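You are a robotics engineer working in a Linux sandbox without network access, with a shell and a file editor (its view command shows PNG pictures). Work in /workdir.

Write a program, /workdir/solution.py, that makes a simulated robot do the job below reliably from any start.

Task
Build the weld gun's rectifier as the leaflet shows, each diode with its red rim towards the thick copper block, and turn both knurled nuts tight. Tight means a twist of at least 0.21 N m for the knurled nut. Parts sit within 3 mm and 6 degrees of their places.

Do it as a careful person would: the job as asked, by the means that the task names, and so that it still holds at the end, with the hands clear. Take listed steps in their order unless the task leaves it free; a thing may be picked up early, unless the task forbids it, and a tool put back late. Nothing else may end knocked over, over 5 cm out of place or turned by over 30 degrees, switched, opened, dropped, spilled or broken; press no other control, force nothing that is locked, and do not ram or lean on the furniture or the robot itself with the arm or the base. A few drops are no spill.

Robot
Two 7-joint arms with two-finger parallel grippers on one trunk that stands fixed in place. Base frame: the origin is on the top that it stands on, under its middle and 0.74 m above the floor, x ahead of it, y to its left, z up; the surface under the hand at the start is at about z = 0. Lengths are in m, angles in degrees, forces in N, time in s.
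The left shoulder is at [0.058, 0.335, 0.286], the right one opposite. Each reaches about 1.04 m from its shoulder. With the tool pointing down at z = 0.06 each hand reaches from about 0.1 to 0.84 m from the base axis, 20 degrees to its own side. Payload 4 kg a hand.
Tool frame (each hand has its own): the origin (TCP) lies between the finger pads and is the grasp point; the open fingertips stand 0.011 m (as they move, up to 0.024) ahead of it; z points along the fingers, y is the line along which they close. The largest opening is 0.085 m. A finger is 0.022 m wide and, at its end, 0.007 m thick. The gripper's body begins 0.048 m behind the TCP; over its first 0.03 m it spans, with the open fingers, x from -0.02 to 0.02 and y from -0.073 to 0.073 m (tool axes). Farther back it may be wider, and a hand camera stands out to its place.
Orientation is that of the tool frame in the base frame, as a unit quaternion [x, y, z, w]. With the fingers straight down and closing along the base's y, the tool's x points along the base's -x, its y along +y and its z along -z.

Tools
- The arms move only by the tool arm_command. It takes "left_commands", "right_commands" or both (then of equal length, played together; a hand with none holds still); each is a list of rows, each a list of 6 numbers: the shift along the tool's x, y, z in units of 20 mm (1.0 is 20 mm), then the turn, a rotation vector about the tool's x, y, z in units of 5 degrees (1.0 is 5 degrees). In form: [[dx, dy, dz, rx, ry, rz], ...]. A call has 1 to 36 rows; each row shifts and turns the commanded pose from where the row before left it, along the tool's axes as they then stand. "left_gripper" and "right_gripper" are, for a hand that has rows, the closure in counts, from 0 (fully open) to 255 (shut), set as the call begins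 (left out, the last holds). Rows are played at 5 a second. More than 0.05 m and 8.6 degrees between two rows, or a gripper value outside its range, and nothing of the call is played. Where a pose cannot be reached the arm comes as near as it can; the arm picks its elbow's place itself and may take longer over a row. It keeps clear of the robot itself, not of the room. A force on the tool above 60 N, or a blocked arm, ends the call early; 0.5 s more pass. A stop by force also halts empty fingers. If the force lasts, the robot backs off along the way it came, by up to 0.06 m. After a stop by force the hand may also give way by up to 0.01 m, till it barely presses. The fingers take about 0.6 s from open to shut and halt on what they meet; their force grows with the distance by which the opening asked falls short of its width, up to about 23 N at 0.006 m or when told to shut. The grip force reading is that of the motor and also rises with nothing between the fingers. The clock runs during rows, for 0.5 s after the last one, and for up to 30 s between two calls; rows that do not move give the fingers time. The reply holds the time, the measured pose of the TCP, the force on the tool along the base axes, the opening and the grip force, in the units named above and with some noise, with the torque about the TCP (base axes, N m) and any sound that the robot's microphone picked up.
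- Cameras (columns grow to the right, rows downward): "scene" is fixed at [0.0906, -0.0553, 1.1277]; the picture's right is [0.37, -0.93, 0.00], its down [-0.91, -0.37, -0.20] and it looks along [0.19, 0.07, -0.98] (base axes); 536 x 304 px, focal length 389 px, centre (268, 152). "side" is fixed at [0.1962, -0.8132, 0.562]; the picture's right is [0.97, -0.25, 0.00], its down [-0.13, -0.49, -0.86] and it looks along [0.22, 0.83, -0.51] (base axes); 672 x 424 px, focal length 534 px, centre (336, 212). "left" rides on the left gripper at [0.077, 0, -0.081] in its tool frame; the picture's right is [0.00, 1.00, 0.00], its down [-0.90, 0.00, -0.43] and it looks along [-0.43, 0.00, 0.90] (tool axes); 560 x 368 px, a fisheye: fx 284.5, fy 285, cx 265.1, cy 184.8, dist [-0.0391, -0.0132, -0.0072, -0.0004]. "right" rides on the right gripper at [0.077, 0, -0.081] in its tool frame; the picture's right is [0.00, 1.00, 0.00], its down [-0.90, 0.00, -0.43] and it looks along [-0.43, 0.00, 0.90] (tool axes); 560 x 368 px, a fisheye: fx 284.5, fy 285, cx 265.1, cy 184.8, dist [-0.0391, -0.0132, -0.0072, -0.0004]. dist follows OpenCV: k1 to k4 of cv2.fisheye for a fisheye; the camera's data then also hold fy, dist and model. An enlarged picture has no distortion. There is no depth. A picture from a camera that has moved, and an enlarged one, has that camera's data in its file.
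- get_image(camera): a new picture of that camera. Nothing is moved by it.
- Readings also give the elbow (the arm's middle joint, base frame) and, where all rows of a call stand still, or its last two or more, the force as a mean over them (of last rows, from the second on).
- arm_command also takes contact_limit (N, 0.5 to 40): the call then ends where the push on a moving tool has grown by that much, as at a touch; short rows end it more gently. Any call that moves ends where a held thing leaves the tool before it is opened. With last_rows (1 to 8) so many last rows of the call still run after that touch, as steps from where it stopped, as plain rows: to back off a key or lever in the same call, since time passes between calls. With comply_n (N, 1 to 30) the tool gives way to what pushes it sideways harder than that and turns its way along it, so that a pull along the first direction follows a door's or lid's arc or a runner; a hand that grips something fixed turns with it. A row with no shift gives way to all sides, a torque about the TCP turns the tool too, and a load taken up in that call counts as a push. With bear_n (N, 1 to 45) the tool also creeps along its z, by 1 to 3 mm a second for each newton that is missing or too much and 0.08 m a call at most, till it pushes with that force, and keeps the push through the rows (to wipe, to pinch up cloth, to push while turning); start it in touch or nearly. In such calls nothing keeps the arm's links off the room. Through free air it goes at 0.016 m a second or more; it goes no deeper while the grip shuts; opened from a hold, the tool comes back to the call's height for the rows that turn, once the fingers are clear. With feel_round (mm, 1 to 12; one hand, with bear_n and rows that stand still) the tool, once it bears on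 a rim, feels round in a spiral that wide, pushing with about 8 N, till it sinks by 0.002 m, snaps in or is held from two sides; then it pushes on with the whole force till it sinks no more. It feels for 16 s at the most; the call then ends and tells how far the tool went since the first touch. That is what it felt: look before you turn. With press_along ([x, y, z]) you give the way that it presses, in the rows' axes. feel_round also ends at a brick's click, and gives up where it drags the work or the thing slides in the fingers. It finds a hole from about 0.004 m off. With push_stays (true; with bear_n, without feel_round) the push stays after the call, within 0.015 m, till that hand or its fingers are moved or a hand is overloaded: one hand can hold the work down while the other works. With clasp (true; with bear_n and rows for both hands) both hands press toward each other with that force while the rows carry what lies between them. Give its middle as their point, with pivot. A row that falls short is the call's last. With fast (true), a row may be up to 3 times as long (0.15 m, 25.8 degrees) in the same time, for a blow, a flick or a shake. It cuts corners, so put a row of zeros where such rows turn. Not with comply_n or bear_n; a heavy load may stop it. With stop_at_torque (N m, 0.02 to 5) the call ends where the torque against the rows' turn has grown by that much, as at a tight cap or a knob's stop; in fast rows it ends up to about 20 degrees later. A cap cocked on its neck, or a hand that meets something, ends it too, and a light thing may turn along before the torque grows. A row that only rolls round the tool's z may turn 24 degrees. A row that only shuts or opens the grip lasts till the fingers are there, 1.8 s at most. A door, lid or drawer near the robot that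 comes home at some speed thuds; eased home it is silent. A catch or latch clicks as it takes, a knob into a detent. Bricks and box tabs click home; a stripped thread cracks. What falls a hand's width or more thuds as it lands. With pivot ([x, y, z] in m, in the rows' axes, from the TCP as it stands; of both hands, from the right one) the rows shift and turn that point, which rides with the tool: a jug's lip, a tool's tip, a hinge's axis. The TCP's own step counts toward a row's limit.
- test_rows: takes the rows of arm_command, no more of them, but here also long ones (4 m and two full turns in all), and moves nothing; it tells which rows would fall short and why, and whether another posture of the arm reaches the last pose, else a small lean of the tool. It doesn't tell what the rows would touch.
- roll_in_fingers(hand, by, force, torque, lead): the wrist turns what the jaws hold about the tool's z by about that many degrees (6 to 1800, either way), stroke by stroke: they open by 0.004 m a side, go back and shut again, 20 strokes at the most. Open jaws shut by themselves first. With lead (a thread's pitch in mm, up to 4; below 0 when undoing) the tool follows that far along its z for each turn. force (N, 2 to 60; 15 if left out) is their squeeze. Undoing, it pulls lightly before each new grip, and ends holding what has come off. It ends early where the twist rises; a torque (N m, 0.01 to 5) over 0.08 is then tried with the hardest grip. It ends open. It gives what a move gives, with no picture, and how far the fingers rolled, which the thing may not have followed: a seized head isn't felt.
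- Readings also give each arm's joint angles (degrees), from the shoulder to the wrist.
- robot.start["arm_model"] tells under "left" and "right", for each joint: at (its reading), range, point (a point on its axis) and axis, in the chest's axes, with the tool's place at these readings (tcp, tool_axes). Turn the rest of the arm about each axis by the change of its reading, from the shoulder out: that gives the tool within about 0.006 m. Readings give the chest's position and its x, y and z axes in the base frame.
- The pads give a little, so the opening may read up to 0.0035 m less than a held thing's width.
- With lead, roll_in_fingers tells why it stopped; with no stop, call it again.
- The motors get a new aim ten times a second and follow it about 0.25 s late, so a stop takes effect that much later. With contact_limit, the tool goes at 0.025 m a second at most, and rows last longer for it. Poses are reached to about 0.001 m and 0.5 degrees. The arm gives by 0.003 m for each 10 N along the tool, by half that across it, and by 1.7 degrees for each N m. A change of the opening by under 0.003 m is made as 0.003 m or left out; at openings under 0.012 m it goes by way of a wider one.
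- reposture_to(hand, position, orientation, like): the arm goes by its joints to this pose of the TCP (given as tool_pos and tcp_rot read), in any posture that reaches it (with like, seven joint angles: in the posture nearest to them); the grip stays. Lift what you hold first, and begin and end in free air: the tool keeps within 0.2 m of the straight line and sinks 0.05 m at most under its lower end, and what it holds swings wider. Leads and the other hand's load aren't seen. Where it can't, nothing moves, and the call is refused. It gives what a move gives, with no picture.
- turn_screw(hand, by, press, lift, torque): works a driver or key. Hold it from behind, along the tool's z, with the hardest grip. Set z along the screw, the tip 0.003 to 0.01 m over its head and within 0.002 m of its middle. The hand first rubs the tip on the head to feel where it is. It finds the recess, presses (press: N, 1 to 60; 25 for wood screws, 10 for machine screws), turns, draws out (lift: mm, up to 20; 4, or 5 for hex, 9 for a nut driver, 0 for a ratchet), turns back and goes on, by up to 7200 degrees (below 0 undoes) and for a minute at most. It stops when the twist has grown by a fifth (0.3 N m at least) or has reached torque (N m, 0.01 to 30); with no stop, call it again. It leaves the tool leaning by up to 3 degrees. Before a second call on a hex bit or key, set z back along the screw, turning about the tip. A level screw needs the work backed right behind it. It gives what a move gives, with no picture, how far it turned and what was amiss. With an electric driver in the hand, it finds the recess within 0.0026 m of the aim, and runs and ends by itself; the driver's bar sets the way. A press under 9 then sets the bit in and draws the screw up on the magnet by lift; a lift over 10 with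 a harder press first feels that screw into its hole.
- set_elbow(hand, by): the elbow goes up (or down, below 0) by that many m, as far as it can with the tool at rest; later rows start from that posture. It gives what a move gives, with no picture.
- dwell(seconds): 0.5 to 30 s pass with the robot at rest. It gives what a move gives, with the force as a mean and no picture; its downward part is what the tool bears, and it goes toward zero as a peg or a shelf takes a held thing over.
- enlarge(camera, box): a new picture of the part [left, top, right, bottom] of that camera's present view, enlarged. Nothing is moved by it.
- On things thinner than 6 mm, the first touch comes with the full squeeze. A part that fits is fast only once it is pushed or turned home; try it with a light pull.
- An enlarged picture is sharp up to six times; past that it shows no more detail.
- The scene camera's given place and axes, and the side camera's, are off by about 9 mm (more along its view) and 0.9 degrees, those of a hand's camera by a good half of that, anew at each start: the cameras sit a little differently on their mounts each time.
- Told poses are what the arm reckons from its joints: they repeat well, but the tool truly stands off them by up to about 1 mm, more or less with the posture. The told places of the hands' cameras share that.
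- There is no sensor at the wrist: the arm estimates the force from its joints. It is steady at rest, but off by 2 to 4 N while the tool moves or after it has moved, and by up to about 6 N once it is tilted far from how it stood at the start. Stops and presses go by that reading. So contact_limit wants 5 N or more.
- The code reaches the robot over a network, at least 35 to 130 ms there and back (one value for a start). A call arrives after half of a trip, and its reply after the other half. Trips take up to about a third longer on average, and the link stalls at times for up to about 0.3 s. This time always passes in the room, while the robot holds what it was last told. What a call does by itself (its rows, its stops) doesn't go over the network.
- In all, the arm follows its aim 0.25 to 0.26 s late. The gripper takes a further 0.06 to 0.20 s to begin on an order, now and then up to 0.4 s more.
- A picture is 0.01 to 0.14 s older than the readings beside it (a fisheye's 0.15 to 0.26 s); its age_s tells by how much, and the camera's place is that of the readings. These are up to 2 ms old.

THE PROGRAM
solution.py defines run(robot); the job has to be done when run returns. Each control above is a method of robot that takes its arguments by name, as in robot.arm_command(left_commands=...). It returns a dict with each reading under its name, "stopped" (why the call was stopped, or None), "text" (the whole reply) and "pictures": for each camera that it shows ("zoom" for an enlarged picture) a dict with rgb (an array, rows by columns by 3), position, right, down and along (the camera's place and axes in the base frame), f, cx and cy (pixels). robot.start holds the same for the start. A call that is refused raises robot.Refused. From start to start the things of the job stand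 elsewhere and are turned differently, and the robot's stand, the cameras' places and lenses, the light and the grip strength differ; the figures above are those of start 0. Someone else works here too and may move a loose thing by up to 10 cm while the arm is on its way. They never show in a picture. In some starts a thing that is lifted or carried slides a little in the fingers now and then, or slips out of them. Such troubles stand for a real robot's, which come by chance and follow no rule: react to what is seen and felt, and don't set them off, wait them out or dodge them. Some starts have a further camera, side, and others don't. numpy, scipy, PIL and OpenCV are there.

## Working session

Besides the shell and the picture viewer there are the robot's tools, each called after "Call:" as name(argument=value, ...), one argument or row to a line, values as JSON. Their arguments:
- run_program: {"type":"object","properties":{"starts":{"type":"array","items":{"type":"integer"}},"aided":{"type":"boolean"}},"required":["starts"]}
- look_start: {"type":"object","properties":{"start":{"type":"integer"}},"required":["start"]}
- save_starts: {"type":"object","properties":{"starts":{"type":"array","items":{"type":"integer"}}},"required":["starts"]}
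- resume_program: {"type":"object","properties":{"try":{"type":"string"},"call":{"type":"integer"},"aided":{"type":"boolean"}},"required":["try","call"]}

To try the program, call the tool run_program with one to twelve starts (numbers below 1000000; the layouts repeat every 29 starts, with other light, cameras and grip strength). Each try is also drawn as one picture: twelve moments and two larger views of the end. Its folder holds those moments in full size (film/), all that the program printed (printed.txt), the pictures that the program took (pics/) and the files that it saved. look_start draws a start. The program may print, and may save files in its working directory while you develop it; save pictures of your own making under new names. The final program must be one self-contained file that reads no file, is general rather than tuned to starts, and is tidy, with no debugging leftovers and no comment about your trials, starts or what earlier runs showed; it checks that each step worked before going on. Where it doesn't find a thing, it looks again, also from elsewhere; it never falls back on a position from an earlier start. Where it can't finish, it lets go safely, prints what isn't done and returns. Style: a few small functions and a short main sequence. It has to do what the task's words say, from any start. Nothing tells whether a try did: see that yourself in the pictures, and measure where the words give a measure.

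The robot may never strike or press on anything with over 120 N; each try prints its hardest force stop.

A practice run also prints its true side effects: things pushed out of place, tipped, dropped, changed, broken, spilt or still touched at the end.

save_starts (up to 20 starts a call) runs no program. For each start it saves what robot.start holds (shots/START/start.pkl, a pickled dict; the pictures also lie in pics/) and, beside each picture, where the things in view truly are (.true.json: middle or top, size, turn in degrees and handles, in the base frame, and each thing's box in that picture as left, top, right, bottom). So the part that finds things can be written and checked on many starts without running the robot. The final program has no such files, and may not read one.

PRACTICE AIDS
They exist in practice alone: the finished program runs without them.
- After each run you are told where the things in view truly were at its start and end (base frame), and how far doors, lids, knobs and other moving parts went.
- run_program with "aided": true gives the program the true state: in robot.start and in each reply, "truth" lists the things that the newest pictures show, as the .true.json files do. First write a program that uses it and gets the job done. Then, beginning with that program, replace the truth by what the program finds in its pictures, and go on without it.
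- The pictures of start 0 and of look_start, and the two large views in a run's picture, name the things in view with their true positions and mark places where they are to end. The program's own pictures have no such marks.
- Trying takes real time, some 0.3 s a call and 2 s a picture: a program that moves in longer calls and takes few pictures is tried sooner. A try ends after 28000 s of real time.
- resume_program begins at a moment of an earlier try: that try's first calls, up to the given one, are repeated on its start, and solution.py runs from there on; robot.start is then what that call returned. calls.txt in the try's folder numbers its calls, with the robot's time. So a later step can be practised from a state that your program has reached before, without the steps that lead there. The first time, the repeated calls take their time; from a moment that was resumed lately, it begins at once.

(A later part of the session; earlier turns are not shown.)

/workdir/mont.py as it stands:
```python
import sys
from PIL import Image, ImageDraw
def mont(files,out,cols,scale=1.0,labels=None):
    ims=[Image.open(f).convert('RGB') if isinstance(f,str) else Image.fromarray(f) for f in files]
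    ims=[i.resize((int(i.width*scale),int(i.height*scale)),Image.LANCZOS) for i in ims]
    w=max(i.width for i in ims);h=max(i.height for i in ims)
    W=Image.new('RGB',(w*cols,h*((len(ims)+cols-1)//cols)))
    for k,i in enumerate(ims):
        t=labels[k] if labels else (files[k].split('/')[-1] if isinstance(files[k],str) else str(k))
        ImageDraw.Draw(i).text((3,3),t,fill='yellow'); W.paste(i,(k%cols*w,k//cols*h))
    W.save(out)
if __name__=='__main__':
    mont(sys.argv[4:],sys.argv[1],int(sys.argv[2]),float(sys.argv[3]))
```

Call:
resume_program(
  try="029_start153",
  call=165,
)

```text
start 153: the program ran to its end; ended at 564 s after 133 calls; force stops 0; side effects: rs pad is still touched; picture: runs/030_start153/film.png
truly, at the start (base frame, m): tie plate middle [0.354, 0.117, 0.056], turned 89.0 degrees; insulating sleeve middle [0.185, 0.319, 0.043], turned -90.0 degrees; insulating sleeve middle [0.185, 0.271, 0.043], turned -90.0 degrees; insulating board middle [0.38, 0.35, 0.016], turned -90.0 degrees; thin copper plate middle [0.317, 0.284, 0.006], turned -58.0 degrees; welding diode middle [0.113, 0.509, 0.007], turned 89.0 degrees; thick copper block middle [0.299, -0.264, 0.008], turned 101.0 degrees; welding diode middle [0.231, 0.103, 0.007], turned -22.0 degrees; thin copper plate middle [0.317, 0.473, 0.006], turned -100.0 degrees; thrust puck middle [0.127, 0.0, 0.007], turned -133.0 degrees; disc spring middle [0.38, 0.015, 0.017], turned -90.0 degrees; steel yoke middle [0.412, -0.106, 0.006], turned -7.0 degrees; knurled nut middle [0.137, 0.239, 0.009], turned -107.0 degrees; knurled nut middle [0.137, -0.122, 0.009], turned -29.0 degrees; leaflet middle [0.596, 0.157, 0.133], turned -97.0 degrees
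truly, at the end (base frame, m): tie plate middle [0.354, 0.116, 0.056], turned 89.0 degrees; insulating sleeve middle [0.355, 0.158, 0.05], turned -31.0 degrees; insulating sleeve middle [0.353, 0.075, 0.05], turned 36.0 degrees; insulating board middle [0.353, 0.115, 0.128], turned 90.0 degrees; thin copper plate middle [0.317, 0.284, 0.006], turned -58.0 degrees; welding diode middle [0.113, 0.509, 0.007], turned 89.0 degrees; thick copper block middle [0.299, -0.264, 0.008], turned 101.0 degrees; welding diode middle [0.231, 0.103, 0.007], turned -22.0 degrees; thin copper plate middle [0.317, 0.473, 0.006], turned -100.0 degrees; thrust puck middle [0.127, 0.0, 0.007], turned -133.0 degrees; disc spring middle [0.38, 0.015, 0.017], turned -90.0 degrees; steel yoke middle [0.412, -0.106, 0.006], turned -7.0 degrees; knurled nut middle [0.137, 0.239, 0.009], turned -107.0 degrees; knurled nut middle [0.137, -0.122, 0.009], turned -29.0 degrees; leaflet middle [0.596, 0.157, 0.133], turned -97.0 degrees
EXC TimeoutError('cap')
```

```bash
cd /workdir && cut -c1-220 runs/030_start153/log.txt | head -120
```

```text
288  go l (450.9 300.1 290.0 y-4.4 t0.0) elbow 0.01 [-1 13 -6 95  2 72 -2] 
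292  go l (401.7 342.7 180.0 y83.5 t0.0) elbow 0.01 [  6  14  10 116  -3  50 -77] 
296  go l (446.7 286.3 180.0 y-6.5 t0.0) elbow 0.02 [ -1  20 -10 108   4  52  -4] 
302  go l (349.2 271.6 180.0 y-156.5 t0.0) elbow 0.07 [-29  14 -48 123  14  49 130] 
302  INSPECT insulating board [396. 292.  10.] 0.837 (417.5 331.5 12.9 y83.6 t20.3) #1
315  go l (383.2 157.8 240.0 y53.9 t0.0) elbow 0.02 [ 18  13 -12 105   3  62 -85] 
315   see l tie plate (353.4 115.4 0.1 y89.3 t0.0) d [-1.1 -0.3 0.1 | -0.0 0.0 0.2] score 0.72 #2
315 DRAG left (416.8 331.5 34.8 y0.2 t0.0) (451.4 311.5 34.8 y0.2 t0.0) 
323  go l (416.8 331.5 94.8 y0.2 t0.0) elbow 0.04 [-11  27 -14 120  11  35 -10] 
332  dragged (453.0 312.4 27.7 y0.2 t0.3) [-2.7  2.   8.5] 
338  go l (467.1 331.8 290.0 y0.3 t0.0) elbow 0.03 [-11  15 -14  92   4  73  -3] 
343  go l (434.6 391.0 180.0 y91.5 t0.0) elbow 0.01 [ -4  18   6 110  -2  52 -80] 
347  go l (487.0 341.4 180.0 y1.5 t0.0) elbow 0.04 [-14  25 -17 101   8  55  -8] 
354  go l (392.5 313.3 180.0 y-148.5 t0.0) elbow 0.07 [-30  18 -41 117  15  50 129] 
354  INSPECT insulating board [436. 340.  10.] 0.820 (443.2 319.0 4.1 y-89.9 t0.4) #3
354 PICK insulating board left (443.2 319.0 21.5 y-89.9 t0.0) lean 0 0.002 
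365  go l (443.2 319.0 101.5 y-89.9 t0.0) elbow 0.06 [-14  29 -21 115  16  39  72] 
365   see l insulating board (443.4 319.5 -0.5 y-89.8 t0.0) d [-0.6 0.2 -0.5 | -0.0 -0.0 0.1] score 0.97 #4
367   see l insulating board (443.2 319.7 -0.4 y-89.8 t0.0) d [-0.2 -0.2 -0.4 | 0.0 -0.0 -0.0] score 0.95 #5
372 TROUBLE something is in the way of the insulating board 
381  go l (383.5 156.3 240.0 y53.8 t0.0) elbow 0.01 [ 26  12  -2 105   1  62 -82] 
381   see l tie plate (352.8 114.9 0.1 y89.3 t0.0) d [-0.2 0.5 0.1 | -0.0 0.0 0.1] score 0.79 #6
381 PICK insulating board left (443.2 319.7 21.5 y90.2 t0.0) lean 0 0.002 
385  go l (443.2 319.7 101.5 y90.2 t0.0) elbow 0.02 [  8  27  10 116  -8  38 -84] 
385   see l insulating board (443.2 319.0 -0.3 y90.1 t0.0) d [-0.7 -0.0 -0.3 | -0.0 -0.0 -0.0] score 0.95 #7
387   see l insulating board (443.1 319.0 -0.2 y90.1 t0.0) d [-0.0 0.2 -0.2 | -0.0 0.0 -0.0] score 0.94 #8
393 TROUBLE something is in the way of the insulating board 
398  go l (383.1 156.0 240.0 y53.7 t0.0) elbow 0.01 [ 28  12   0 105   0  62 -82] 
398   see l tie plate (353.2 115.0 0.0 y89.3 t0.0) d [0.2 -0.3 0.0 | -0.0 0.0 0.1] score 0.82 #9
398 PICK insulating board left (443.1 318.9 23.1 y90.1 t10.0) lean -10 0.002 
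403  go l (443.0 332.8 101.9 y90.1 t10.0) elbow 0.02 [ -1  28  10 115 -22  41 -62] 
403   see l insulating board (443.2 319.4 -0.2 y90.1 t0.0) d [0.4 -0.1 -0.2 | 0.0 0.0 0.0] score 0.95 #10
405   see l insulating board (443.3 319.3 -0.1 y90.1 t0.0) d [-0.1 -0.2 -0.1 | 0.0 0.0 0.0] score 0.95 #11
412 TROUBLE something is in the way of the insulating board 
418  go l (383.4 156.1 240.0 y53.8 t0.0) elbow 0.00 [ 30  12   2 106  -1  62 -81] 
418   see l tie plate (353.1 115.0 0.1 y89.2 t0.0) d [0.0 0.1 0.1 | -0.0 0.0 0.0] score 0.83 #12
418 PICK insulating board left (443.3 319.4 23.1 y-89.9 t10.0) lean -10 0.003 
426  go l (443.4 305.5 101.9 y-89.9 t10.0) elbow 0.05 [  1  30 -15 113  26  43  57] 
426   see l insulating board (443.4 319.0 -0.1 y-89.8 t0.0) d [0.3 0.0 -0.1 | -0.0 0.0 0.1] score 0.98 #13
428   see l insulating board (443.3 319.0 -0.1 y-89.8 t0.0) d [0.0 -0.1 -0.1 | -0.0 0.0 -0.0] score 0.92 #14
436  touch (443.7 318.7 24.5 y-89.8 t9.8) [-1.1  0.3  1.3] 
439  grip l insulating board 0.000 (443.4 317.3 29.4 y-89.7 t9.9) [-1.4  0.9  5.9] 
439 TROUBLE the fingers did not close on the insulating board 
448  go l (494.5 317.6 290.0 y-1.6 t0.0) elbow 0.01 [ 0 18 -2 87  0 74  0] 
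452  go l (440.1 350.8 180.0 y85.4 t0.0) elbow 0.02 [  9  19  16 110  -6  52 -76] 
456  go l (486.8 295.9 180.0 y-4.6 t0.0) elbow 0.02 [  0  24  -6 101   3  55  -3] 
464  go l (389.9 278.1 180.0 y-154.6 t0.0) elbow 0.05 [-17  16 -31 117  11  50 134] 
464  INSPECT insulating board [436. 300.  10.] 0.892 (442.8 319.4 0.0 y-90.4 t0.3) #15
476  go l (383.3 156.1 240.0 y53.7 t0.0) elbow 0.01 [ 28  12   0 106   0  62 -82] 
476   see l tie plate (353.3 115.0 0.1 y89.2 t0.0) d [0.0 -0.2 0.1 | -0.0 0.0 0.0] score 0.83 #16
476 PICK insulating board left (442.8 319.6 23.1 y89.6 t10.0) lean 10 0.002 
481  go l (442.7 305.7 101.9 y89.6 t10.0) elbow 0.03 [  21   29   14  115    5   39 -102] 
481   see l insulating board (442.4 319.3 -0.1 y89.8 t0.0) d [-0.1 0.4 -0.1 | -0.0 0.0 0.2] score 1.00 #17
483   see l insulating board (442.3 319.8 -0.1 y89.7 t0.0) d [0.5 0.1 -0.1 | -0.0 0.0 -0.1] score 0.98 #18
493  touch (443.7 319.3 25.3 y89.8 t10.1) [0.4 1.3 1.6] 
496  grip l insulating board 0.000 (443.1 318.3 29.2 y89.8 t10.0) [0.  0.8 3.7] 
496 TROUBLE the fingers did not close on the insulating board 
506  go l (494.3 318.4 290.0 y-1.5 t0.0) elbow 0.01 [-1 18 -4 88  1 74 -1] 
510  go l (452.5 346.8 180.0 y85.0 t0.0) elbow 0.02 [  8  20  14 108  -6  53 -76] 
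514  go l (498.8 291.5 180.0 y-5.0 t0.0) elbow 0.03 [-1 26 -9 98  5 56 -5] 
522  go l (401.8 274.5 180.0 y-155.0 t0.0) elbow 0.02 [  1  15  -9 116   2  49 144] 
522  INSPECT insulating board [448. 296.  10.] 0.808 (456.5 318.3 4.4 y86.8 t0.1) #19
537  go l (332.8 161.7 240.0 y113.8 t0.0) elbow 0.01 [  49    6   19  114   -2   61 -142] 
537   see l tie plate (353.1 115.0 0.1 y88.8 t0.0) d [0.0 0.2 0.1 | -0.0 -0.0 -0.4] score 0.54 #20
537 PICK insulating board left (456.5 318.3 21.5 y86.8 t0.0) lean 0 0.007 
542  go l (456.5 318.3 101.5 y86.8 t0.0) elbow 0.03 [ 13  29  16 113 -12  39 -77] 
542   see l insulating board (456.3 318.3 -0.2 y86.8 t0.0) d [-0.0 0.1 -0.2 | -0.0 0.0 0.0] score 0.96 #21
544   see l insulating board (456.2 318.3 -0.1 y86.8 t0.0) d [-0.0 0.1 -0.1 | -0.0 0.0 -0.0] score 0.95 #22
552  touch (456.3 318.5 17.4 y87.2 t0.1) [-0.1  1.  -0.8] 
554  grip l insulating board 51.800 (456.5 318.4 21.0 y87.2 t0.0) [-2.   1.3  2.4] 
556   see l insulating board (455.4 318.4 18.7 y86.9 t0.1) d [-0.1 0.4 0.3 | -0.1 0.1 0.1] score 0.92 #23
564 Traceback (most recent call last):
  File "solution.py", line 2081, in run
    try: _run(robot)
         ~~~~^^^^^^^
  File "solution.py", line 2024, in run
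    reach_stage(cell, stage)
    ~~~~~~~~~~~^^^^^^^^^^^^^
  File "solution.py", line 1997, in reach_stage
    advance(cell)
    ~~~~~~~^^^^^^
  File "solution.py", line 1969, in advance
    deliver(holder)
    ~~~~~~~^^^^^^^^
  File "solution.py", line 1870, in deliver
    seat(arm, step)
    ~~~~^^^^^^^^^^^
  File "solution.py", line 1796, in seat
    base, place = arm.cell.base, line_up(arm, step)
                                 ~~~~~~~^^^^^^^^^^^
  File "solution.py", line 1765, in line_up
    travel(arm, above(OVER_STUDS))
    ~~~~~~^^^^^^^^^^^^^^^^^^^^^^^^
  File "solution.py", line 976, in travel
    go(arm, goal)
    ~~^^^^^^^^^^^
  File "solution.py", line 2075, in go
    _go(arm, goal)
    ~~~^^^^^^^^^^^
  File "solution.py", line 936, in go
    stopped = arm.follow(frames, rest=2)
  File "solution.py", line 686, in follow
    stopped = self.cell.call('arm_command', **{f'{self.side}_commands': rows[i:i + 36]}, **options)
  File "solution.py", line 2069, in _c
    if s.readings['t'] > CAP: raise TimeoutError('cap')
                              ^^^^^^^^^^^^^^^^^^^^^^^^^
TimeoutError: cap
 
564 real 590 cpu 30 
```

View /workdir/runs/030_start153/film.png

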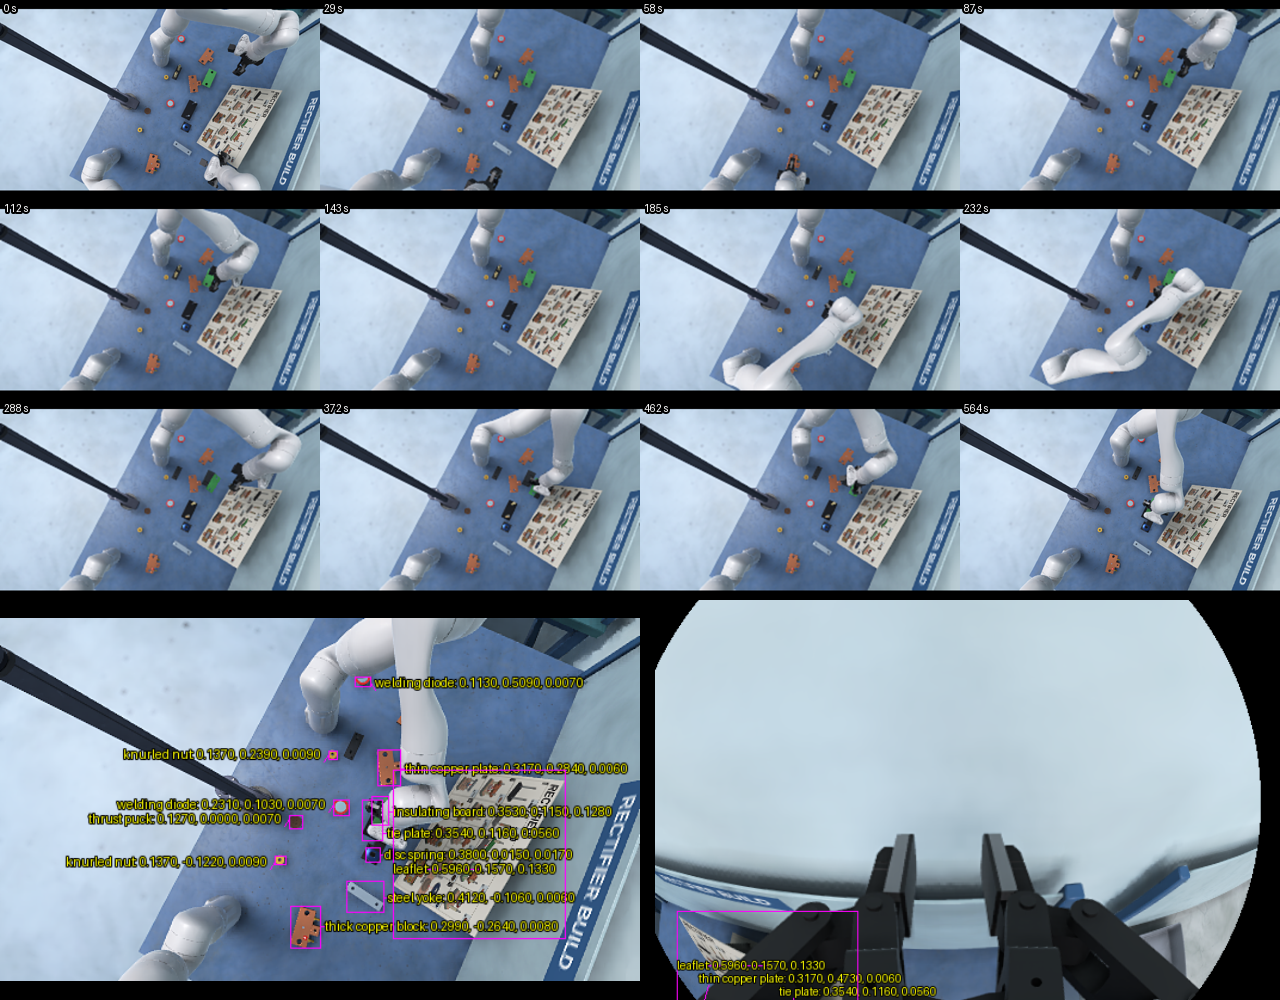

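```bash
cd /workdir && ls runs/030_start153 | head -50; cat rl.py | head -60; grep -n "STANDS\|stands" src/*.py
```

```text
calls.txt
film
film.png
insp001.pkl
insp003.pkl
insp015.pkl
insp019.pkl
log.txt
pics
printed.txt
see001.jpg
see002.jpg
see003.jpg
see004.jpg
see005.jpg
see006.jpg
see007.jpg
see008.jpg
see009.jpg
see010.jpg
see011.jpg
see012.jpg
see013.jpg
see014.jpg
see015.jpg
see016.jpg
see017.jpg
see018.jpg
see019.jpg
see020.jpg
see021.jpg
see022.jpg
see023.jpg
solution.py
exec(open('/workdir/ins.py').read())
import json
from PIL import Image
def load(f,mount=np.eye(4)):
    d=json.load(open(f[:-4]+'.json')); d['rgb']=np.array(Image.open(f).convert('RGB')); return Picture(d,mount),d
class Run:
    def __init__(s,run):
        s.run=run='runs/'+run; s.L=open(run+'/log.txt').read().split('\n'); s.mount={}; s.seen={}; k=0; side=None
        s.Z=sorted(glob.glob(run+'/pics/*zoom.png'),key=lambda f:int(f.split('/')[-1].split('_')[0]))
        for i,l in enumerate(s.L):
            m=re.search(r'see (\w) ([a-z ]+) \((\S+) (\S+) (\S+) y(\S+) t(\S+)\).*score (\S+) #(\d+)',l)
            if m:
                side=m.group(1); v=list(map(float,m.groups()[2:8]))
                s.seen[int(m.group(9))]=dict(line=i,side=side,kind=ALLK[m.group(2)],pose=flat(v[0]*MM,v[1]*MM,v[3],v[2]*MM),tilt=v[4],score=v[5],zoom=k,t=int(l.split()[0])); k+=1
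            elif 'INSPECT' in l:
                k+=len(pickle.load(open(run+'/insp%03d.pkl'%int(l.split('#')[-1]),'rb'))['pics'])
            if ' mount ' in l: s.mount[side]=twist(np.array(l.split('[')[1].split(']')[0].replace('|','').split(),float)*([MM,MM,MM,1,1,1] if '|' not in l else [MM*MM]*3+[1]*3))
        s.bench={}
    def pic(s,n):
        e=s.seen[n]; p,d=load(s.Z[e['zoom']],s.mount[e['side']]); side={'l':'left','r':'right'}[e['side']]
        if side not in s.bench:
            f=[f for f in sorted(glob.glob(s.run+'/pics/*_%s.png'%side)) if not f.split('/')[-1].startswith('000')][0]; s.bench[side]=bench_tone(load(f)[0])
        p.bench=s.bench[side]; r=R(); r.start=start(0); s.cam=Cell(r).arms[0].camera
        p.tool=p.told@inverse(s.cam)
        return p
src/b_parts.py:137:STANDS = {SLEEVE: (6, solid([box(-19, 19, -19, 19, 0, 7), disc(8, 7, 40)])),
src/d_arm.py:159:        self.parts, self.stands, self.shunned = [], [], []
src/d_arm.py:177:        stands = [stand for stand in self.stands if all(apart(stand[1], part.pose) > 0.01 for part in but)]
src/d_arm.py:178:        return self.fixed + stands + self.things(*but)
src/f_find.py:124:        height, stand = STANDS.get(kind, (0, None))
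src/f_find.py:132:                    cell.stands += [(stand, raised(part.pose, -height * MM))] if stand else []
src/f_find.py:239:        cell.parts, cell.stands, arm.mount = [], [], np.eye(4)
src/h_plan.py:113:    """The part's frame when it stands tipped by that much from lying as the wanted kind, if the hand can lean so."""
src/i_handle.py:357:    cell.parts, cell.stands = [], []
```

```bash
cd /workdir && cat src/g_fallen.py src/f_find.py
```

```text
# ---------------------------------------------------------------- finding a part that may lie in any way

CHANCE = np.random.default_rng(0)


def views_of(arm, point):
    """Up to three poses from which the camera sees a point from different sides."""
    obstacles, options = arm.cell.obstacles() + parked_body(arm.other.side), []
    for lean, back, roll in product((0, 20, -20, 40), (0.17, 0.26), range(-150, 151, 30)):
        view = tool_frame(point, bearing(point - arm.shoulder), lean) @ turn(z=roll) @ shift(0.3 * back, 0, -back)
        if reaches(arm.side, view) and view[2, 3] > 0.16:
            sight = unit((view @ arm.camera)[:3, 3] - point)
            options.append((abs(lean) / 100 + back + abs(roll) / 1000 - sight[2], sight, view))
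    chosen = []
    while options and len(chosen) < 3:
        options.sort(key=lambda o: min([np.linalg.norm(o[1] - c[1]) for c in chosen] + [1]) - o[0])
        option = options.pop()
        if clearance(arm.side, option[2], OPEN, obstacles) > 0.02:
            chosen.append(option)
    return sorted((view for _, _, view in chosen), key=lambda view: posture(arm.side, view)[5])


def outshines(picture):
    """How much brighter each pixel is than what lies around it, from 0 to 1; glare on the bench is not."""
    grey = picture.smooth.mean(-1)
    around = cv2.medianBlur(grey.astype(np.uint8), min(len(grey) // 4 * 2 + 1, 251))
    return np.clip(10 * np.log((grey + 8) / (around + 8.0)) - 0.6, 0, 1)


def colour_map(cell, picture, kind):
    """How well each pixel fits the part's colours; half as well where a known part of that colour explains it."""
    colours, tone = {colour for colour, _, has in kind.marks if has}, tones(picture.smooth) - picture.bench
    alike = np.max([alikeness(tone, colour) * (outshines(picture) if colour == 'pale' else 1) for colour in colours], 0)
    known = [(part.shape, part.pose) for part in cell.parts if any(mark[0] in colours for mark in part.kind.marks[:3])]
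    return (alike * picture.open * (1 - 0.5 * picture.covered_by(known + cell.fixed[4:5]))).astype(np.float32)


def overlap(picture, image, points):
    """For each set of points, how well the area that they span and the patch of colour cover each other."""
    pixels = picture.project(points)
    off = pixels - pixels.mean(1, keepdims=True)
    area = np.sqrt(np.linalg.det(off.transpose(0, 2, 1) @ off).clip(0))
    distance = np.linalg.norm(points.mean(1) - picture.frame[:3, 3], axis=1)
    return sample(image, pixels).mean(1) ** 1.5 * np.sqrt(area) * distance / picture.focal[0]


def climb(pictures, maps, points, poses, sizes):
    """Moves each pose about at random, keeping the steps that lay its points better on the colours."""
    scores = np.full(len(poses), -np.inf)
    for size in sizes:
        steps = CHANCE.normal(size=(len(poses), 6)) * size * (CHANCE.random((len(poses), 6)) < 0.5)
        tried = poses.copy()
        tried[:, :3, 3] += steps[:, :3]
        tried[:, :3, :3] = Rotation.from_rotvec(steps[:, 3:] / points.std(0).max()).as_matrix() @ poses[:, :3, :3]
        world = points @ tried[:, :3, :3].transpose(0, 2, 1) + tried[:, None, :3, 3]
        rated = np.mean([overlap(picture, image, world) for picture, image in zip(pictures, maps)], 0)
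        rated *= 1 + 30 * world[..., 2].min(1).clip(max=0)
        poses, scores = np.where((rated > scores)[:, None, None], tried, poses), np.maximum(rated, scores)
    return poses[np.argsort(-scores)]


def skin(shape):
    """Seventy points just inside the shape's outer edges."""
    inner = (shape.points - 1.5 * MM * unit(shape.face_a + shape.face_b))[shape.face_a[:, 2] != -shape.face_b[:, 2]]
    return CHANCE.permutation(inner)[:70]


def colour_fits(pictures, maps, kind, point):
    """Poses near the point in which the part would cover its own colours in all pictures, each also turned about."""
    shape, distinct = kind.shape, []
    inner = skin(shape) - shape.middle
    poses = np.array([flat(*CHANCE.normal(point[:2], 0.025), CHANCE.uniform(0, 360), CHANCE.choice([8 * MM, z]))
                      @ turn(*CHANCE.normal(size=3) * CHANCE.choice([3, 60])) for z in np.linspace(0, 0.11, 600)])
    poses = climb(pictures, maps, inner, poses, np.geomspace(12 * MM, 2 * MM, 120))
    for pose in climb(pictures, maps, inner, poses[:100], np.geomspace(4 * MM, 0.4 * MM, 200)):
        if all(shape.distance(moved(inverse(other) @ pose, inner) + shape.middle).max() > 4 * MM for other in distinct):
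            distinct.append(pose)
    centred = [pose @ shift(*-shape.middle[:2]) for pose in distinct[:8]]
    centred += [levelled(pose, shape.middle[2]) for pose in centred[:3]]
    return [pose @ shift(z=-shape.middle[2]) @ face @ turn(z=yaw)
            for pose in centred for face in (np.eye(4), kind.over) for yaw in kind.yaws]


def bench_poses(pictures, kind, point):
    """Poses near the point in which the part's marks fit best when it lies flat on the bench, either way up."""
    for lying in {kind, TURNED_OVER.get(kind, kind)}:
        pose, _ = scan(pictures, lying.marks[:3], flat(*point[:2]), 0.06, np.arange(0, max(kind.period, 1), 6), 41)
        pose, _ = scan(pictures, lying.marks[:3], pose, 4 * MM, np.linspace(-4, 4, 5))
        yield from (pose, pose @ kind.over)


def stack_poses(cell, kind):
    """Poses that the next part may have on the stack: in its place, further down its thread, or caught on its guide."""
    place, gate = cell.place_of(cell.step), cell.step.gate
    return [levelled(place, z) @ turn(y=pitch) @ (np.eye(4) if kind is cell.step.kind else kind.over) for z, pitch in (
        (place[2, 3], 0), (place[2, 3] - 6 * MM, 0), (gate, 0), (gate - 11 * MM, 17), (gate - 11 * MM, -17))]


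def colour_share(picture, image, points):
    """How well the colours fit at those of the points that the picture should show."""
    pixels = picture.project(points)
    seen = picture.holds(pixels) & ~hidden(picture, points, picture.screens)
    return (sample(image, pixels[None])[0] * seen).sum() / max(seen.sum(), len(points) / 4)


def fit_anyhow(cell, pictures, kind, point):
    """The score and the pose of the best fit of a part near the point."""
    def fit_from(start):
        pose, edges = refine(pictures, shape, start, (4, 4, 4, 6, 6, 6 * (kind.period > 0)), (4, 2.5, 1.5, 1, 0.6, 0.4))
        taken = any(part.shape.distance(moved(inverse(part.pose) @ pose, np.multiply(kind.grip, MM))) < -1.5 * MM
                    for part in cell.parts if part.kind is not BASE)
        possible = not taken and shape.lowest(pose) > -4 * MM and looks_right(pictures, kind, pose)
        share = np.median([colour_share(*shown, moved(pose, skin(shape))) for shown in zip(pictures, maps)])
        return edges * min(share / 0.55, 1) * possible, pose

    shape, maps = kind.shape, [colour_map(cell, picture, kind) for picture in pictures]
    starts = [*stack_poses(cell, kind), *bench_poses(pictures, kind, point), *colour_fits(pictures, maps, kind, point)]
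    fits = sorted(map(fit_from, starts), key=first)
    starts = [start for _, pose in fits[-3:] for start in (raised(pose, -shape.lowest(pose)), *nudged(pose, ANYHOW))]
    return max([fits[-1], *map(fit_from, starts)], key=first)


def inspect(cell, kind, point, looks=2):
    """Looks at a point from several sides, and notes the part if it is there; one at the edge gets a second look."""
    arm, pictures, point = by_nearness(cell, shift(*point))[0], [], np.array(point)
    size = kind.shape.radius + 0.035
    for view in views_of(arm, point):
        with suppress(Trouble):
            travel(arm, view)
            pictures.append(close_up(arm, point + dots((-1, 1), (-1, 1), [0]) * size / MM, 0.01, []))
    score, pose = fit_anyhow(cell, pictures, kind, point) if len(pictures) > 1 else (0, None)
    log(' INSPECT', kind.name, point * 1000, score, pose, inspected=(pictures, kind, point, pose))
    if looks > 1 and 0.3 < score < 0.7 and apart(pose, shift(*point)) > 0.04:
        return inspect(cell, kind, moved(pose, kind.shape.middle), looks - 1)
    if score > 0.45:
        cell.parts.append(Part(kind, pose, fallen=True))
        cell.parts[-1].lay(pose)
    return score > 0.45


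def patches(cell, picture, kind):
    """Points on the bench at which a picture shows the part's colours and no known part, the likeliest first."""
    x, y = np.mgrid[-0.06:1.05:4 * MM, -0.7:0.7:4 * MM]
    grid = np.stack([x, y, np.full_like(x, 0.01)], -1)
    pixels = picture.project(grid)
    amount = sample((colour_map(cell, picture, kind) > 0.55).astype(np.float32), pixels) * picture.holds(pixels)
    blur = np.sqrt(np.ptp(kind.shape.corners, axis=0)[1:].prod()) / (8 * MM)
    amount = cv2.GaussianBlur(amount, (0, 0), blur) - cv2.GaussianBlur(amount, (0, 0), 3 * blur + 4)
    peaks = (amount > 0.08) & (amount == cv2.dilate(amount, np.ones((15, 15))))
    worth = amount[peaks] - 2 * np.linalg.norm(grid[peaks][:, :2] - cell.lost_at[:2, 3], axis=1)
    return grid[peaks][np.argsort(-worth)]


def by_nearness(cell, pose):
    """The arms, the one at work first unless the place is far from it."""
    return sorted(cell.arms, key=lambda arm: apart(pose, shift(*arm.shoulder)) + 0.3 * is_parked(arm))


def search(cell, kind):
    """Looks for a part where something was lost, then all over the bench, and last on top of the other parts."""
    arms, kind = by_nearness(cell, cell.lost_at), DIODE if kind is TURNED_DIODE else kind
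    if apart(cell.lost_at, cell.base.pose) < 0.06 and inspect(cell, kind, [*cell.lost_at[:2, 3], 0.05]):
        return
    near, tried, on_parts = views_of(arms[0], raised(levelled(cell.lost_at, 0), 0.12)[:3, 3])[1:2], [], []
    lookouts = [(arm, lookout(arm, *out)) for outs in (LOOKOUTS[:2], LOOKOUTS[2:]) for arm in arms for out in outs]
    for arm, view in [(arms[0], view) for view in near] + lookouts:
        with suppress(Trouble):
            travel(arm, view)
            picture = arm.snapshot().blank(cell.fixed[:4])
            for point in patches(cell, picture, kind)[:3]:
                if any(np.linalg.norm(point - other) < 0.03 for other in tried + on_parts):
                    continue
                if hidden(picture, point[None] - [0, 0, 0.009], cell.things())[0]:
                    on_parts.append(point)
                elif is_on_bench(picture, kind, point):
                    tried.append(point)
                    if inspect(cell, kind, point):
                        return
    any(inspect(cell, kind, point) for point in on_parts[:4])


# ---------------------------------------------------------------- finding things

# Where the left hand looks over the bench from (x, y, z, yaw, lean); the right one's are mirrored.
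LOOKOUTS = [(0.36, 0.2, 0.46, 0, 20), (0.56, 0.2, 0.48, 0, 42), (0.42, 0.36, 0.42, -40, 5), (0.3, 0.02, 0.42, -70, 15),
            (0.4, 0.3, 0.42, 50, 15), (0.66, 0.0, 0.4, -20, 35)]
ON_BENCH = (3, 3, 0.3, 0, 0, 3)
IN_HAND = (3, 1, 1.5, 0.7, 2, 1)
ASKEW = (2, 2, 2, 1.9, 1.9, 1.9)
ANYHOW = (6, 6, 8, 2, 2, 3)


def lookout(arm, x, y, z, yaw, lean):
    side = np.sign(arm.shoulder[1])
    return tool_frame([x, side * y, z], side * yaw, lean)


def look_out(arm, place):
    travel(arm, lookout(arm, *place))
    return arm.snapshot()


def find_leaflet(cell):
    """Notes the leaflet and the partition behind it as things to keep clear of."""
    pictures = []
    for lookouts, least in ((LOOKOUTS[:2], 0.06), (LOOKOUTS[2:4], 0.03), (LOOKOUTS[4:], 0.01)):
        pictures += [look_out(arm, place) for arm in cell.arms for place in lookouts]
        pose, _ = scan(pictures, leaflet_marks(30), flat(0.6, 0), 0.45, np.arange(-120, 121, 8), 37)
        pose, score = scan(pictures, leaflet_marks(8), pose, 0.05, np.arange(-10, 11), 25)
        log('leaflet', pose, score)
        if score > least:
            wall = flat(*moved(pose, [0.1, 0, 0])[:2], 90 * round(yaw_of(pose) / 90))
            cell.fixed += [(LEAFLET, pose @ LEAFLET_UPRIGHT), (WALL, wall)]
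            return
    raise Trouble('the leaflet was not found')


def is_on_bench(picture, kind, point):
    """Whether a part at this point would be within reach and have bench around it."""
    around = [('bench', ring(2 * kind.shape.radius / MM + 30, 0), True)]
    return apart(shift(*point), MIDDLE) < 0.7 and resemblance([picture], around, shift(*point))[0] > 0.3


def candidates(picture, kind, z):
    """Rough poses at which a coarse picture may show a part of that kind, the likeliest first."""
    colour, points, _ = kind.marks[0]
    x, y = np.mgrid[-0.12:1.2:4 * MM, -0.75:0.75:4 * MM]
    grid = np.stack([x, y, np.full_like(x, z + points[:, 2].mean())], -1)
    size = max(np.linalg.norm(points[:, :2], axis=1).mean() * 0.6, 5 * MM)
    amount = cv2.GaussianBlur(picture.likeness(colour, grid)[0].astype(np.float32), (0, 0), size / (4 * MM))
    peaks = grid[(amount > 0.15) & (amount == cv2.dilate(amount, np.ones((7, 7))))]
    turns = np.arange(0, max(kind.period, 1), 9)
    found = [scan([picture], kind.marks[:3], flat(*peak[:2], z=z), 10 * MM + size / 2, turns)
             for peak in peaks if is_on_bench(picture, kind, peak)]
    return [pose for pose, score in sorted(found, key=lambda f: -f[1]) if score > 0.2][:kind.count + 3]


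def marks_in_view(picture, part, riders, screens):
    """The part's marks that nothing covers. It also goes by the marks of what is stacked on it."""
    marks = list(part.kind.marks)
    for other in riders:
        colour, points, has = other.kind.marks[0]
        marks.append((colour, moved(inverse(part.pose) @ other.pose, points), has))
    covered = [hidden(picture, moved(part.pose, points), screens) for _, points, _ in marks]
    return [(colour, points[~gone], has) for (colour, points, has), gone in zip(marks, covered) if (~gone).sum() > 3]


def nudged(pose, slack):
    """Poses around this one, along the axes in which it is unsure."""
    steps = np.diag([2.5 * MM] * 3 + [4.0] * 3)[np.array(slack) >= 2]
    return [pose @ twist(sign * step) for step in steps for sign in (1, -1)] or [pose]


def close_up(arm, points, margin, parts):
    """An enlarged picture in which these parts are sought. The other parts and the hands may hide them."""
    loads = [(arm.load.shape, arm.tool @ arm.hold)] if arm.load not in (None, *parts) else []
    hands = [hand_of(arm), hand_of(arm.other), *loads]
    picture = arm.zoom(points, margin).blank([] if arm.load in parts else hands)
    picture.screens = arm.cell.things(*parts) + hands
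    return picture


def examine(arm, part, span, slack, changes=()):
    """Takes an enlarged picture and fits the part within span of its pose. Returns the pose, a score, the picture."""
    cell, held = arm.cell, part is arm.load
    whole = [part, *cell.stack] if part.kind is BASE else [part]
    shape = joined(*[(piece.shape, inverse(part.pose) @ piece.pose) for piece in whole])
    picture = close_up(arm, moved(part.pose, shape.corners), span + 8 * MM, whole)
    marks = marks_in_view(picture, part, whole[1:], cell.things(part) + cell.fixed[:4] + [hand_of(arm)] * held)
    credit = 1.0 if held or whole[1:] else 0.0 if part not in cell.parts else 1.0 if part.askew else 0.6
    slack = np.multiply(slack, [1, 1, 1, 1, 1, part.kind.period > 0])

    def fit_from(start):
        fit, edges = refine([picture], shape, start, slack)
        return edges * max(credit, resemblance([picture], marks, fit)[0]) ** 0.5, fit

    pose = part.pose
    for reach in (span, 3 * MM) if span > 5 * MM else (span,):
        turns = np.linspace(-1, 1, 9) * min(1000 * reach, 24) if reach < 0.1 else np.arange(-180, 180, 6)
        pose, _ = scan([picture], marks, pose, reach, turns if part.kind.period else [0],
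                       int(np.clip(reach / (1.5 * MM), 11, 51)))
    score, pose = max(map(fit_from, [part.pose, pose, *(part.pose @ change for change in changes)]), key=first)
    while score < 0.8 and (best := max(map(fit_from, nudged(pose, slack)), key=first))[0] > score + 0.06:
        score, pose = best
    score *= held or looks_right([picture], part.kind, pose, either_face=part.fallen)
    log('  see', arm.side[0], part.kind.name, pose, 'd', six_of(inverse(part.pose) @ pose), 'score %.2f' % score, picture=picture, shape=shape, fit=pose)
    return pose, score, picture


def overlaps(part, others):
    return any(gap(part.shape, part.pose, [(other.shape, other.pose)]) < -2 * MM for other in others)


def missing(cell, kinds):
    return [kind for kind in kinds if sum(part.counts_as(kind) for part in cell.parts) < kind.count]


def spot_parts(arm, picture, kinds, slack=ON_BENCH):
    """Checks each likely place in the picture with an enlarged one, and notes the parts that are there."""
    cell = arm.cell
    picture.blank(cell.fixed[:-1])
    for kind in missing(cell, kinds):
        height, stand = STANDS.get(kind, (0, None))
        for pose in candidates(picture, kind, height * MM):
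            part = Part(kind, pose)
            if kind in missing(cell, kinds) and not overlaps(part, cell.parts):
                pose, score, _ = examine(arm, part, 8 * MM, slack)
                part.pose = levelled(pose, height * MM)
                if score > 0.45 and not overlaps(part, cell.parts):
                    cell.parts.append(part)
                    cell.stands += [(stand, raised(part.pose, -height * MM))] if stand else []


def survey(cell, kinds=KINDS):
    """Looks over the bench from one place after another until all parts of these kinds are known."""
    for lookouts in (LOOKOUTS[:2], LOOKOUTS[2:]):
        for arm in sorted(cell.arms, key=lambda a: a.tool[2, 3]):
            for place in lookouts:
                if missing(cell, kinds):
                    with suppress(Trouble):
                        spot_parts(arm, look_out(arm, place), kinds)


def move_part(cell, part, pose):
    """Notes the part's new pose; the stack goes with the tie plate."""
    for rider in cell.stack if part.kind is BASE else ():
        rider.pose = pose @ inverse(part.pose) @ rider.pose
    part.pose = pose


def locate(arm, part, span, slack=ON_BENCH):
    """Measures where a known part is now. Returns whether it was seen."""
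    pose, score, picture = examine(arm, part, span, ASKEW if part.askew else slack)
    if score < (0.3 if apart(pose, part.pose) < 2 * MM else 0.4):
        return False
    if part.askew:
        part.pose = part.shape.grounded(pose)
    else:
        move_part(arm.cell, part, levelled(pose, part.pose[2, 3]))
    if part.kind is BASE and arm.cell.stack:
        picture.screens += [(rider.shape, rider.pose) for rider in arm.cell.stack]
        pose, _ = refine([picture], part.shape, pose, (0.6, 0.6, 0, 0, 0, 0.4), searches=(1.0, 0.6, 0.4))
        part.pose = levelled(pose, 0)
    return True


def locate_studs(arm):
    """Measures the tie plate by the tips of its studs, where they stand out of the load's holes."""
    base = arm.cell.base
    tips = moved(base.pose, TIP_PLACES)
    picture = close_up(arm, tips, 17 * MM, [base])
    eye = picture.frame[:3, 3]
    rays = np.array([clearest(picture, STUD_TIP, tip, 3.5 * MM) for tip in tips]) - eye
    a, b = eye + rays * 2 * STUD_X * MM / np.linalg.norm(rays[1] - rays[0])
    log('  see', arm.side[0], 'tie plate', flat(*(a + b)[:2] / 2, bearing(b - a), a[2] - tips[0, 2]), 'tips d', six_of(inverse(base.pose) @ flat(*(a + b)[:2] / 2, bearing(b - a))), 'score 1.00', picture=picture, shape=STUD_TIP, fit=shift(*a))
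    if abs(a[2] - tips[0, 2]) < 3.5 * MM:
        move_part(arm.cell, base, flat(*(a + b)[:2] / 2, bearing(b - a)))


# ---------------------------------------------------------------- where the cameras really sit

def calibration_views(arm, part):
    """Poses that roll round one line of sight to the part, far and near, and two beside it; if there is room."""
    middle, obstacles = part.pose[:3, 3], arm.cell.obstacles()
    for lean in (0, 15, -15, 30, -30):
        sight = tool_frame(middle, bearing(middle - arm.shoulder), lean) @ shift(z=-0.001 * abs(lean))
        views = [sight @ shift(y=side, z=-back) @ turn(z=roll) for side, back, roll in (
            (0, .26, 0), (0, .26, 120), (0, .135, 120), (0, .135, 0), (0, .135, -120), (0, .26, -120),
            (.06, .2, 0), (-.06, .2, 0))]
        if all(reaches(arm.side, v) and clearance(arm.side, v, OPEN, obstacles) > 0.025 for v in views):
            return views
    return []


def fit_mount(arm, part, sightings):
    """Sets the mount error and the part's pose with which the sightings agree best. Returns what is left, in mm."""
    points = part.shape.probes[::len(part.shape.probes) // 24]

    def misses(x):
        mount, errors = twist(x[:6] * [MM, MM, MM, 1, 1, 1]), []
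        for picture, seen in sightings:
            pose = part.pose @ flat(x[6] * MM, x[7] * MM, x[8])
            pose = pose if part.kind.period else pose @ turn(z=yaw_of(seen) - yaw_of(pose))
            pixels = picture.project(moved(pose, points), picture.told @ mount) - picture.project(moved(seen, points))
            errors.append(pixels.ravel() / picture.scale(seen) / MM)
        return np.concatenate(errors + [x[:6] / [4, 4, 7, 0.6, 0.6, 0.6]])

    fit = least_squares(misses, np.zeros(9))
    arm.mount = twist(fit.x[:6] * [MM, MM, MM, 1, 1, 1])
    part.pose = part.pose @ flat(fit.x[6] * MM, fit.x[7] * MM, fit.x[8])
    log('  mount', fit.x[:6], np.std(fit.fun[:-6]))
    return np.std(fit.fun[:-6])


def calibrate_on(arm, part):
    views, sightings, arm.mount = calibration_views(arm, part), [], np.eye(4)
    for view in views:
        travel(arm, view)
        pose, score, picture = examine(arm, part, 24 * MM if len(sightings) < 3 else 8 * MM, ANYHOW)
        if score < 0.45:
            return False
        sightings.append((picture, pose))
        spread = fit_mount(arm, part, sightings)
    return bool(views) and spread < 0.8


def calibrate(arm):
    """Looks at one part from all sides to learn how the hand's camera sits on its mount."""
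    cell = arm.cell
    for place in LOOKOUTS:
        with suppress(Trouble):
            if not cell.parts:
                spot_parts(arm, look_out(arm, place), KINDS[:-2], ANYHOW)
            parts = [part for part in cell.parts if part.kind is not BASE]
            parts.sort(key=lambda part: (not part.kind.period, apart(part.pose, shift(*arm.shoulder + [0.35, 0, 0]))))
            if any(calibrate_on(arm, part) for part in parts):
                return
        cell.parts, cell.stands, arm.mount = [], [], np.eye(4)
    raise Trouble(f'the {arm.side} camera could not be calibrated')
```

```bash
cd /workdir && python3 mont.py tmp/m.png 2 1 runs/030_start153/see003.jpg runs/030_start153/see007.jpg runs/030_start153/see019.jpg runs/030_start153/see021.jpg; python3 -c "
from PIL import Image; print(Image.open('/workdir/tmp/m.png').size)"; cat t4.py
```

```text
(2400, 1120)
exec(open('/workdir/off.py').read())
import time,sys
def desc(pick):
    lean=round(lean_of(pick.grasp))
    return pick.arm.side[0]+(str(lean) if lean else '')+('!%d'%(pick.merit*1000) if pick.merit<.005 else '')
def do_slide(c,p,suits,out):
    pick,tools=plan_slide(c,p,suits); new=raised(tools[-1],-.003)@inverse(pick.pose@pick.grasp)@p.pose
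    out.append('[slide %s %s g%s y%s d%.2f t%d]'%(p.kind.name.split()[-1],desc(pick),pick.part.kind.grip[0],pick.part.kind.yaws[0],apart(new,p.pose),wrap(yaw_of(new)-yaw_of(p.pose)))); p.pose=levelled(new,0)
def parked(a): put(a,linkage(a.side,PARKED)[2])
def route(a,goal,out,tag):
    t=time.time(); fr=best_route(a,goal); ST['t'].append(time.time()-t)
    if fr is None: out.append('NOWAY-'+tag); put(a,goal,a.opening); return
    if a.load:
        low=np.array([a.load.shape.lowest(f@a.hold) for f in fr])
        over=np.array([gap(a.load.shape,raised(f@a.hold,-l),a.cell.obstacles())<0 for f,l in zip(fr,low)])
        ST['rows'].append(len(fr)); ST['high'].append((low>.04).sum()); ST['over'].append((over&(low<=.04)).sum())
        if low.max()>.135 : out.append('HIGH-'+tag)
    put(a,goal,a.opening)
ST=dict(t=[],rows=[],high=[],over=[])
def do_pick(pick,out):
    a,p=pick.arm,pick.part; parked(a.other); put(a,a.tool,p.kind.gape); tool=pick.pose@pick.grasp
    route(a,tool@shift(z=-.08),out,'pick'); put(a,raised(tool,lift_of(a.cell,p)),p.kind.width*MM); a.load=p; a.hold=inverse(pick.grasp); p.pose=a.tool@a.hold
def do_step(c,out):
    step=c.step
    for k in range(5):
        parts=[p for p in c.parts if p.counts_as(step.kind) and not p.step]; parts=[p for p in parts if p.fallen] or parts
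        d=direct_pick(c,parts); pick=d or relay_pick(c,parts)
        if not pick:
            do_slide(c,parts[0],lambda:relay_pick(c,parts[:1]),out); continue
        p,a=pick.part,pick.arm; do_pick(pick,out)
        if d:
            out.append(desc(pick)); m,pose=best_place(a,p,pick.grasp,c.place_of(step))
            route(a,raised(pose,OVER_STUDS-pose[2,3])@pick.grasp,out,'place'); a.load=None; p.pose=pose; p.step=step; put(a,raised(pose@pick.grasp,.12)); return
        for pitch in p.kind.pitches:
            if found:=resting_place(a,p,pick.grasp,pitch):
                pose,rest=found; spot=rest.pose; route(a,raised(pose,.03)@pick.grasp,out,'aside'); a.load=None
                p.kind=rest.kind; p.fallen=True; p.lay(spot); put(a,pose@pick.grasp@shift(z=-.06),p.kind.gape)
                out.append('*%s/%d(%.2f,%.2f)'%(desc(pick),pitch,*spot[:2,3])); break
        else: raise Trouble('no spot '+p.kind.name)
    raise Trouble('no headway '+step.kind.name)
if __name__=='__main__':
  for s in map(int,sys.argv[1:]) if len(sys.argv)>1 else range(29):
    c=make_cell(s); t0=time.time(); out=[]
    for a in c.arms: parked(a)
    try:
      if not base_is_served(c): do_slide(c,c.base,lambda:base_is_served(c),out)
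      while c.step: do_step(c,out)
    except Trouble as e: out.append('TROUBLE '+str(e))
    print(s,' '.join(out),'%.0fs'%(time.time()-t0),flush=True)
  print({k:(np.mean(v).round(2),np.max(v).round(2)) for k,v in ST.items()})
```

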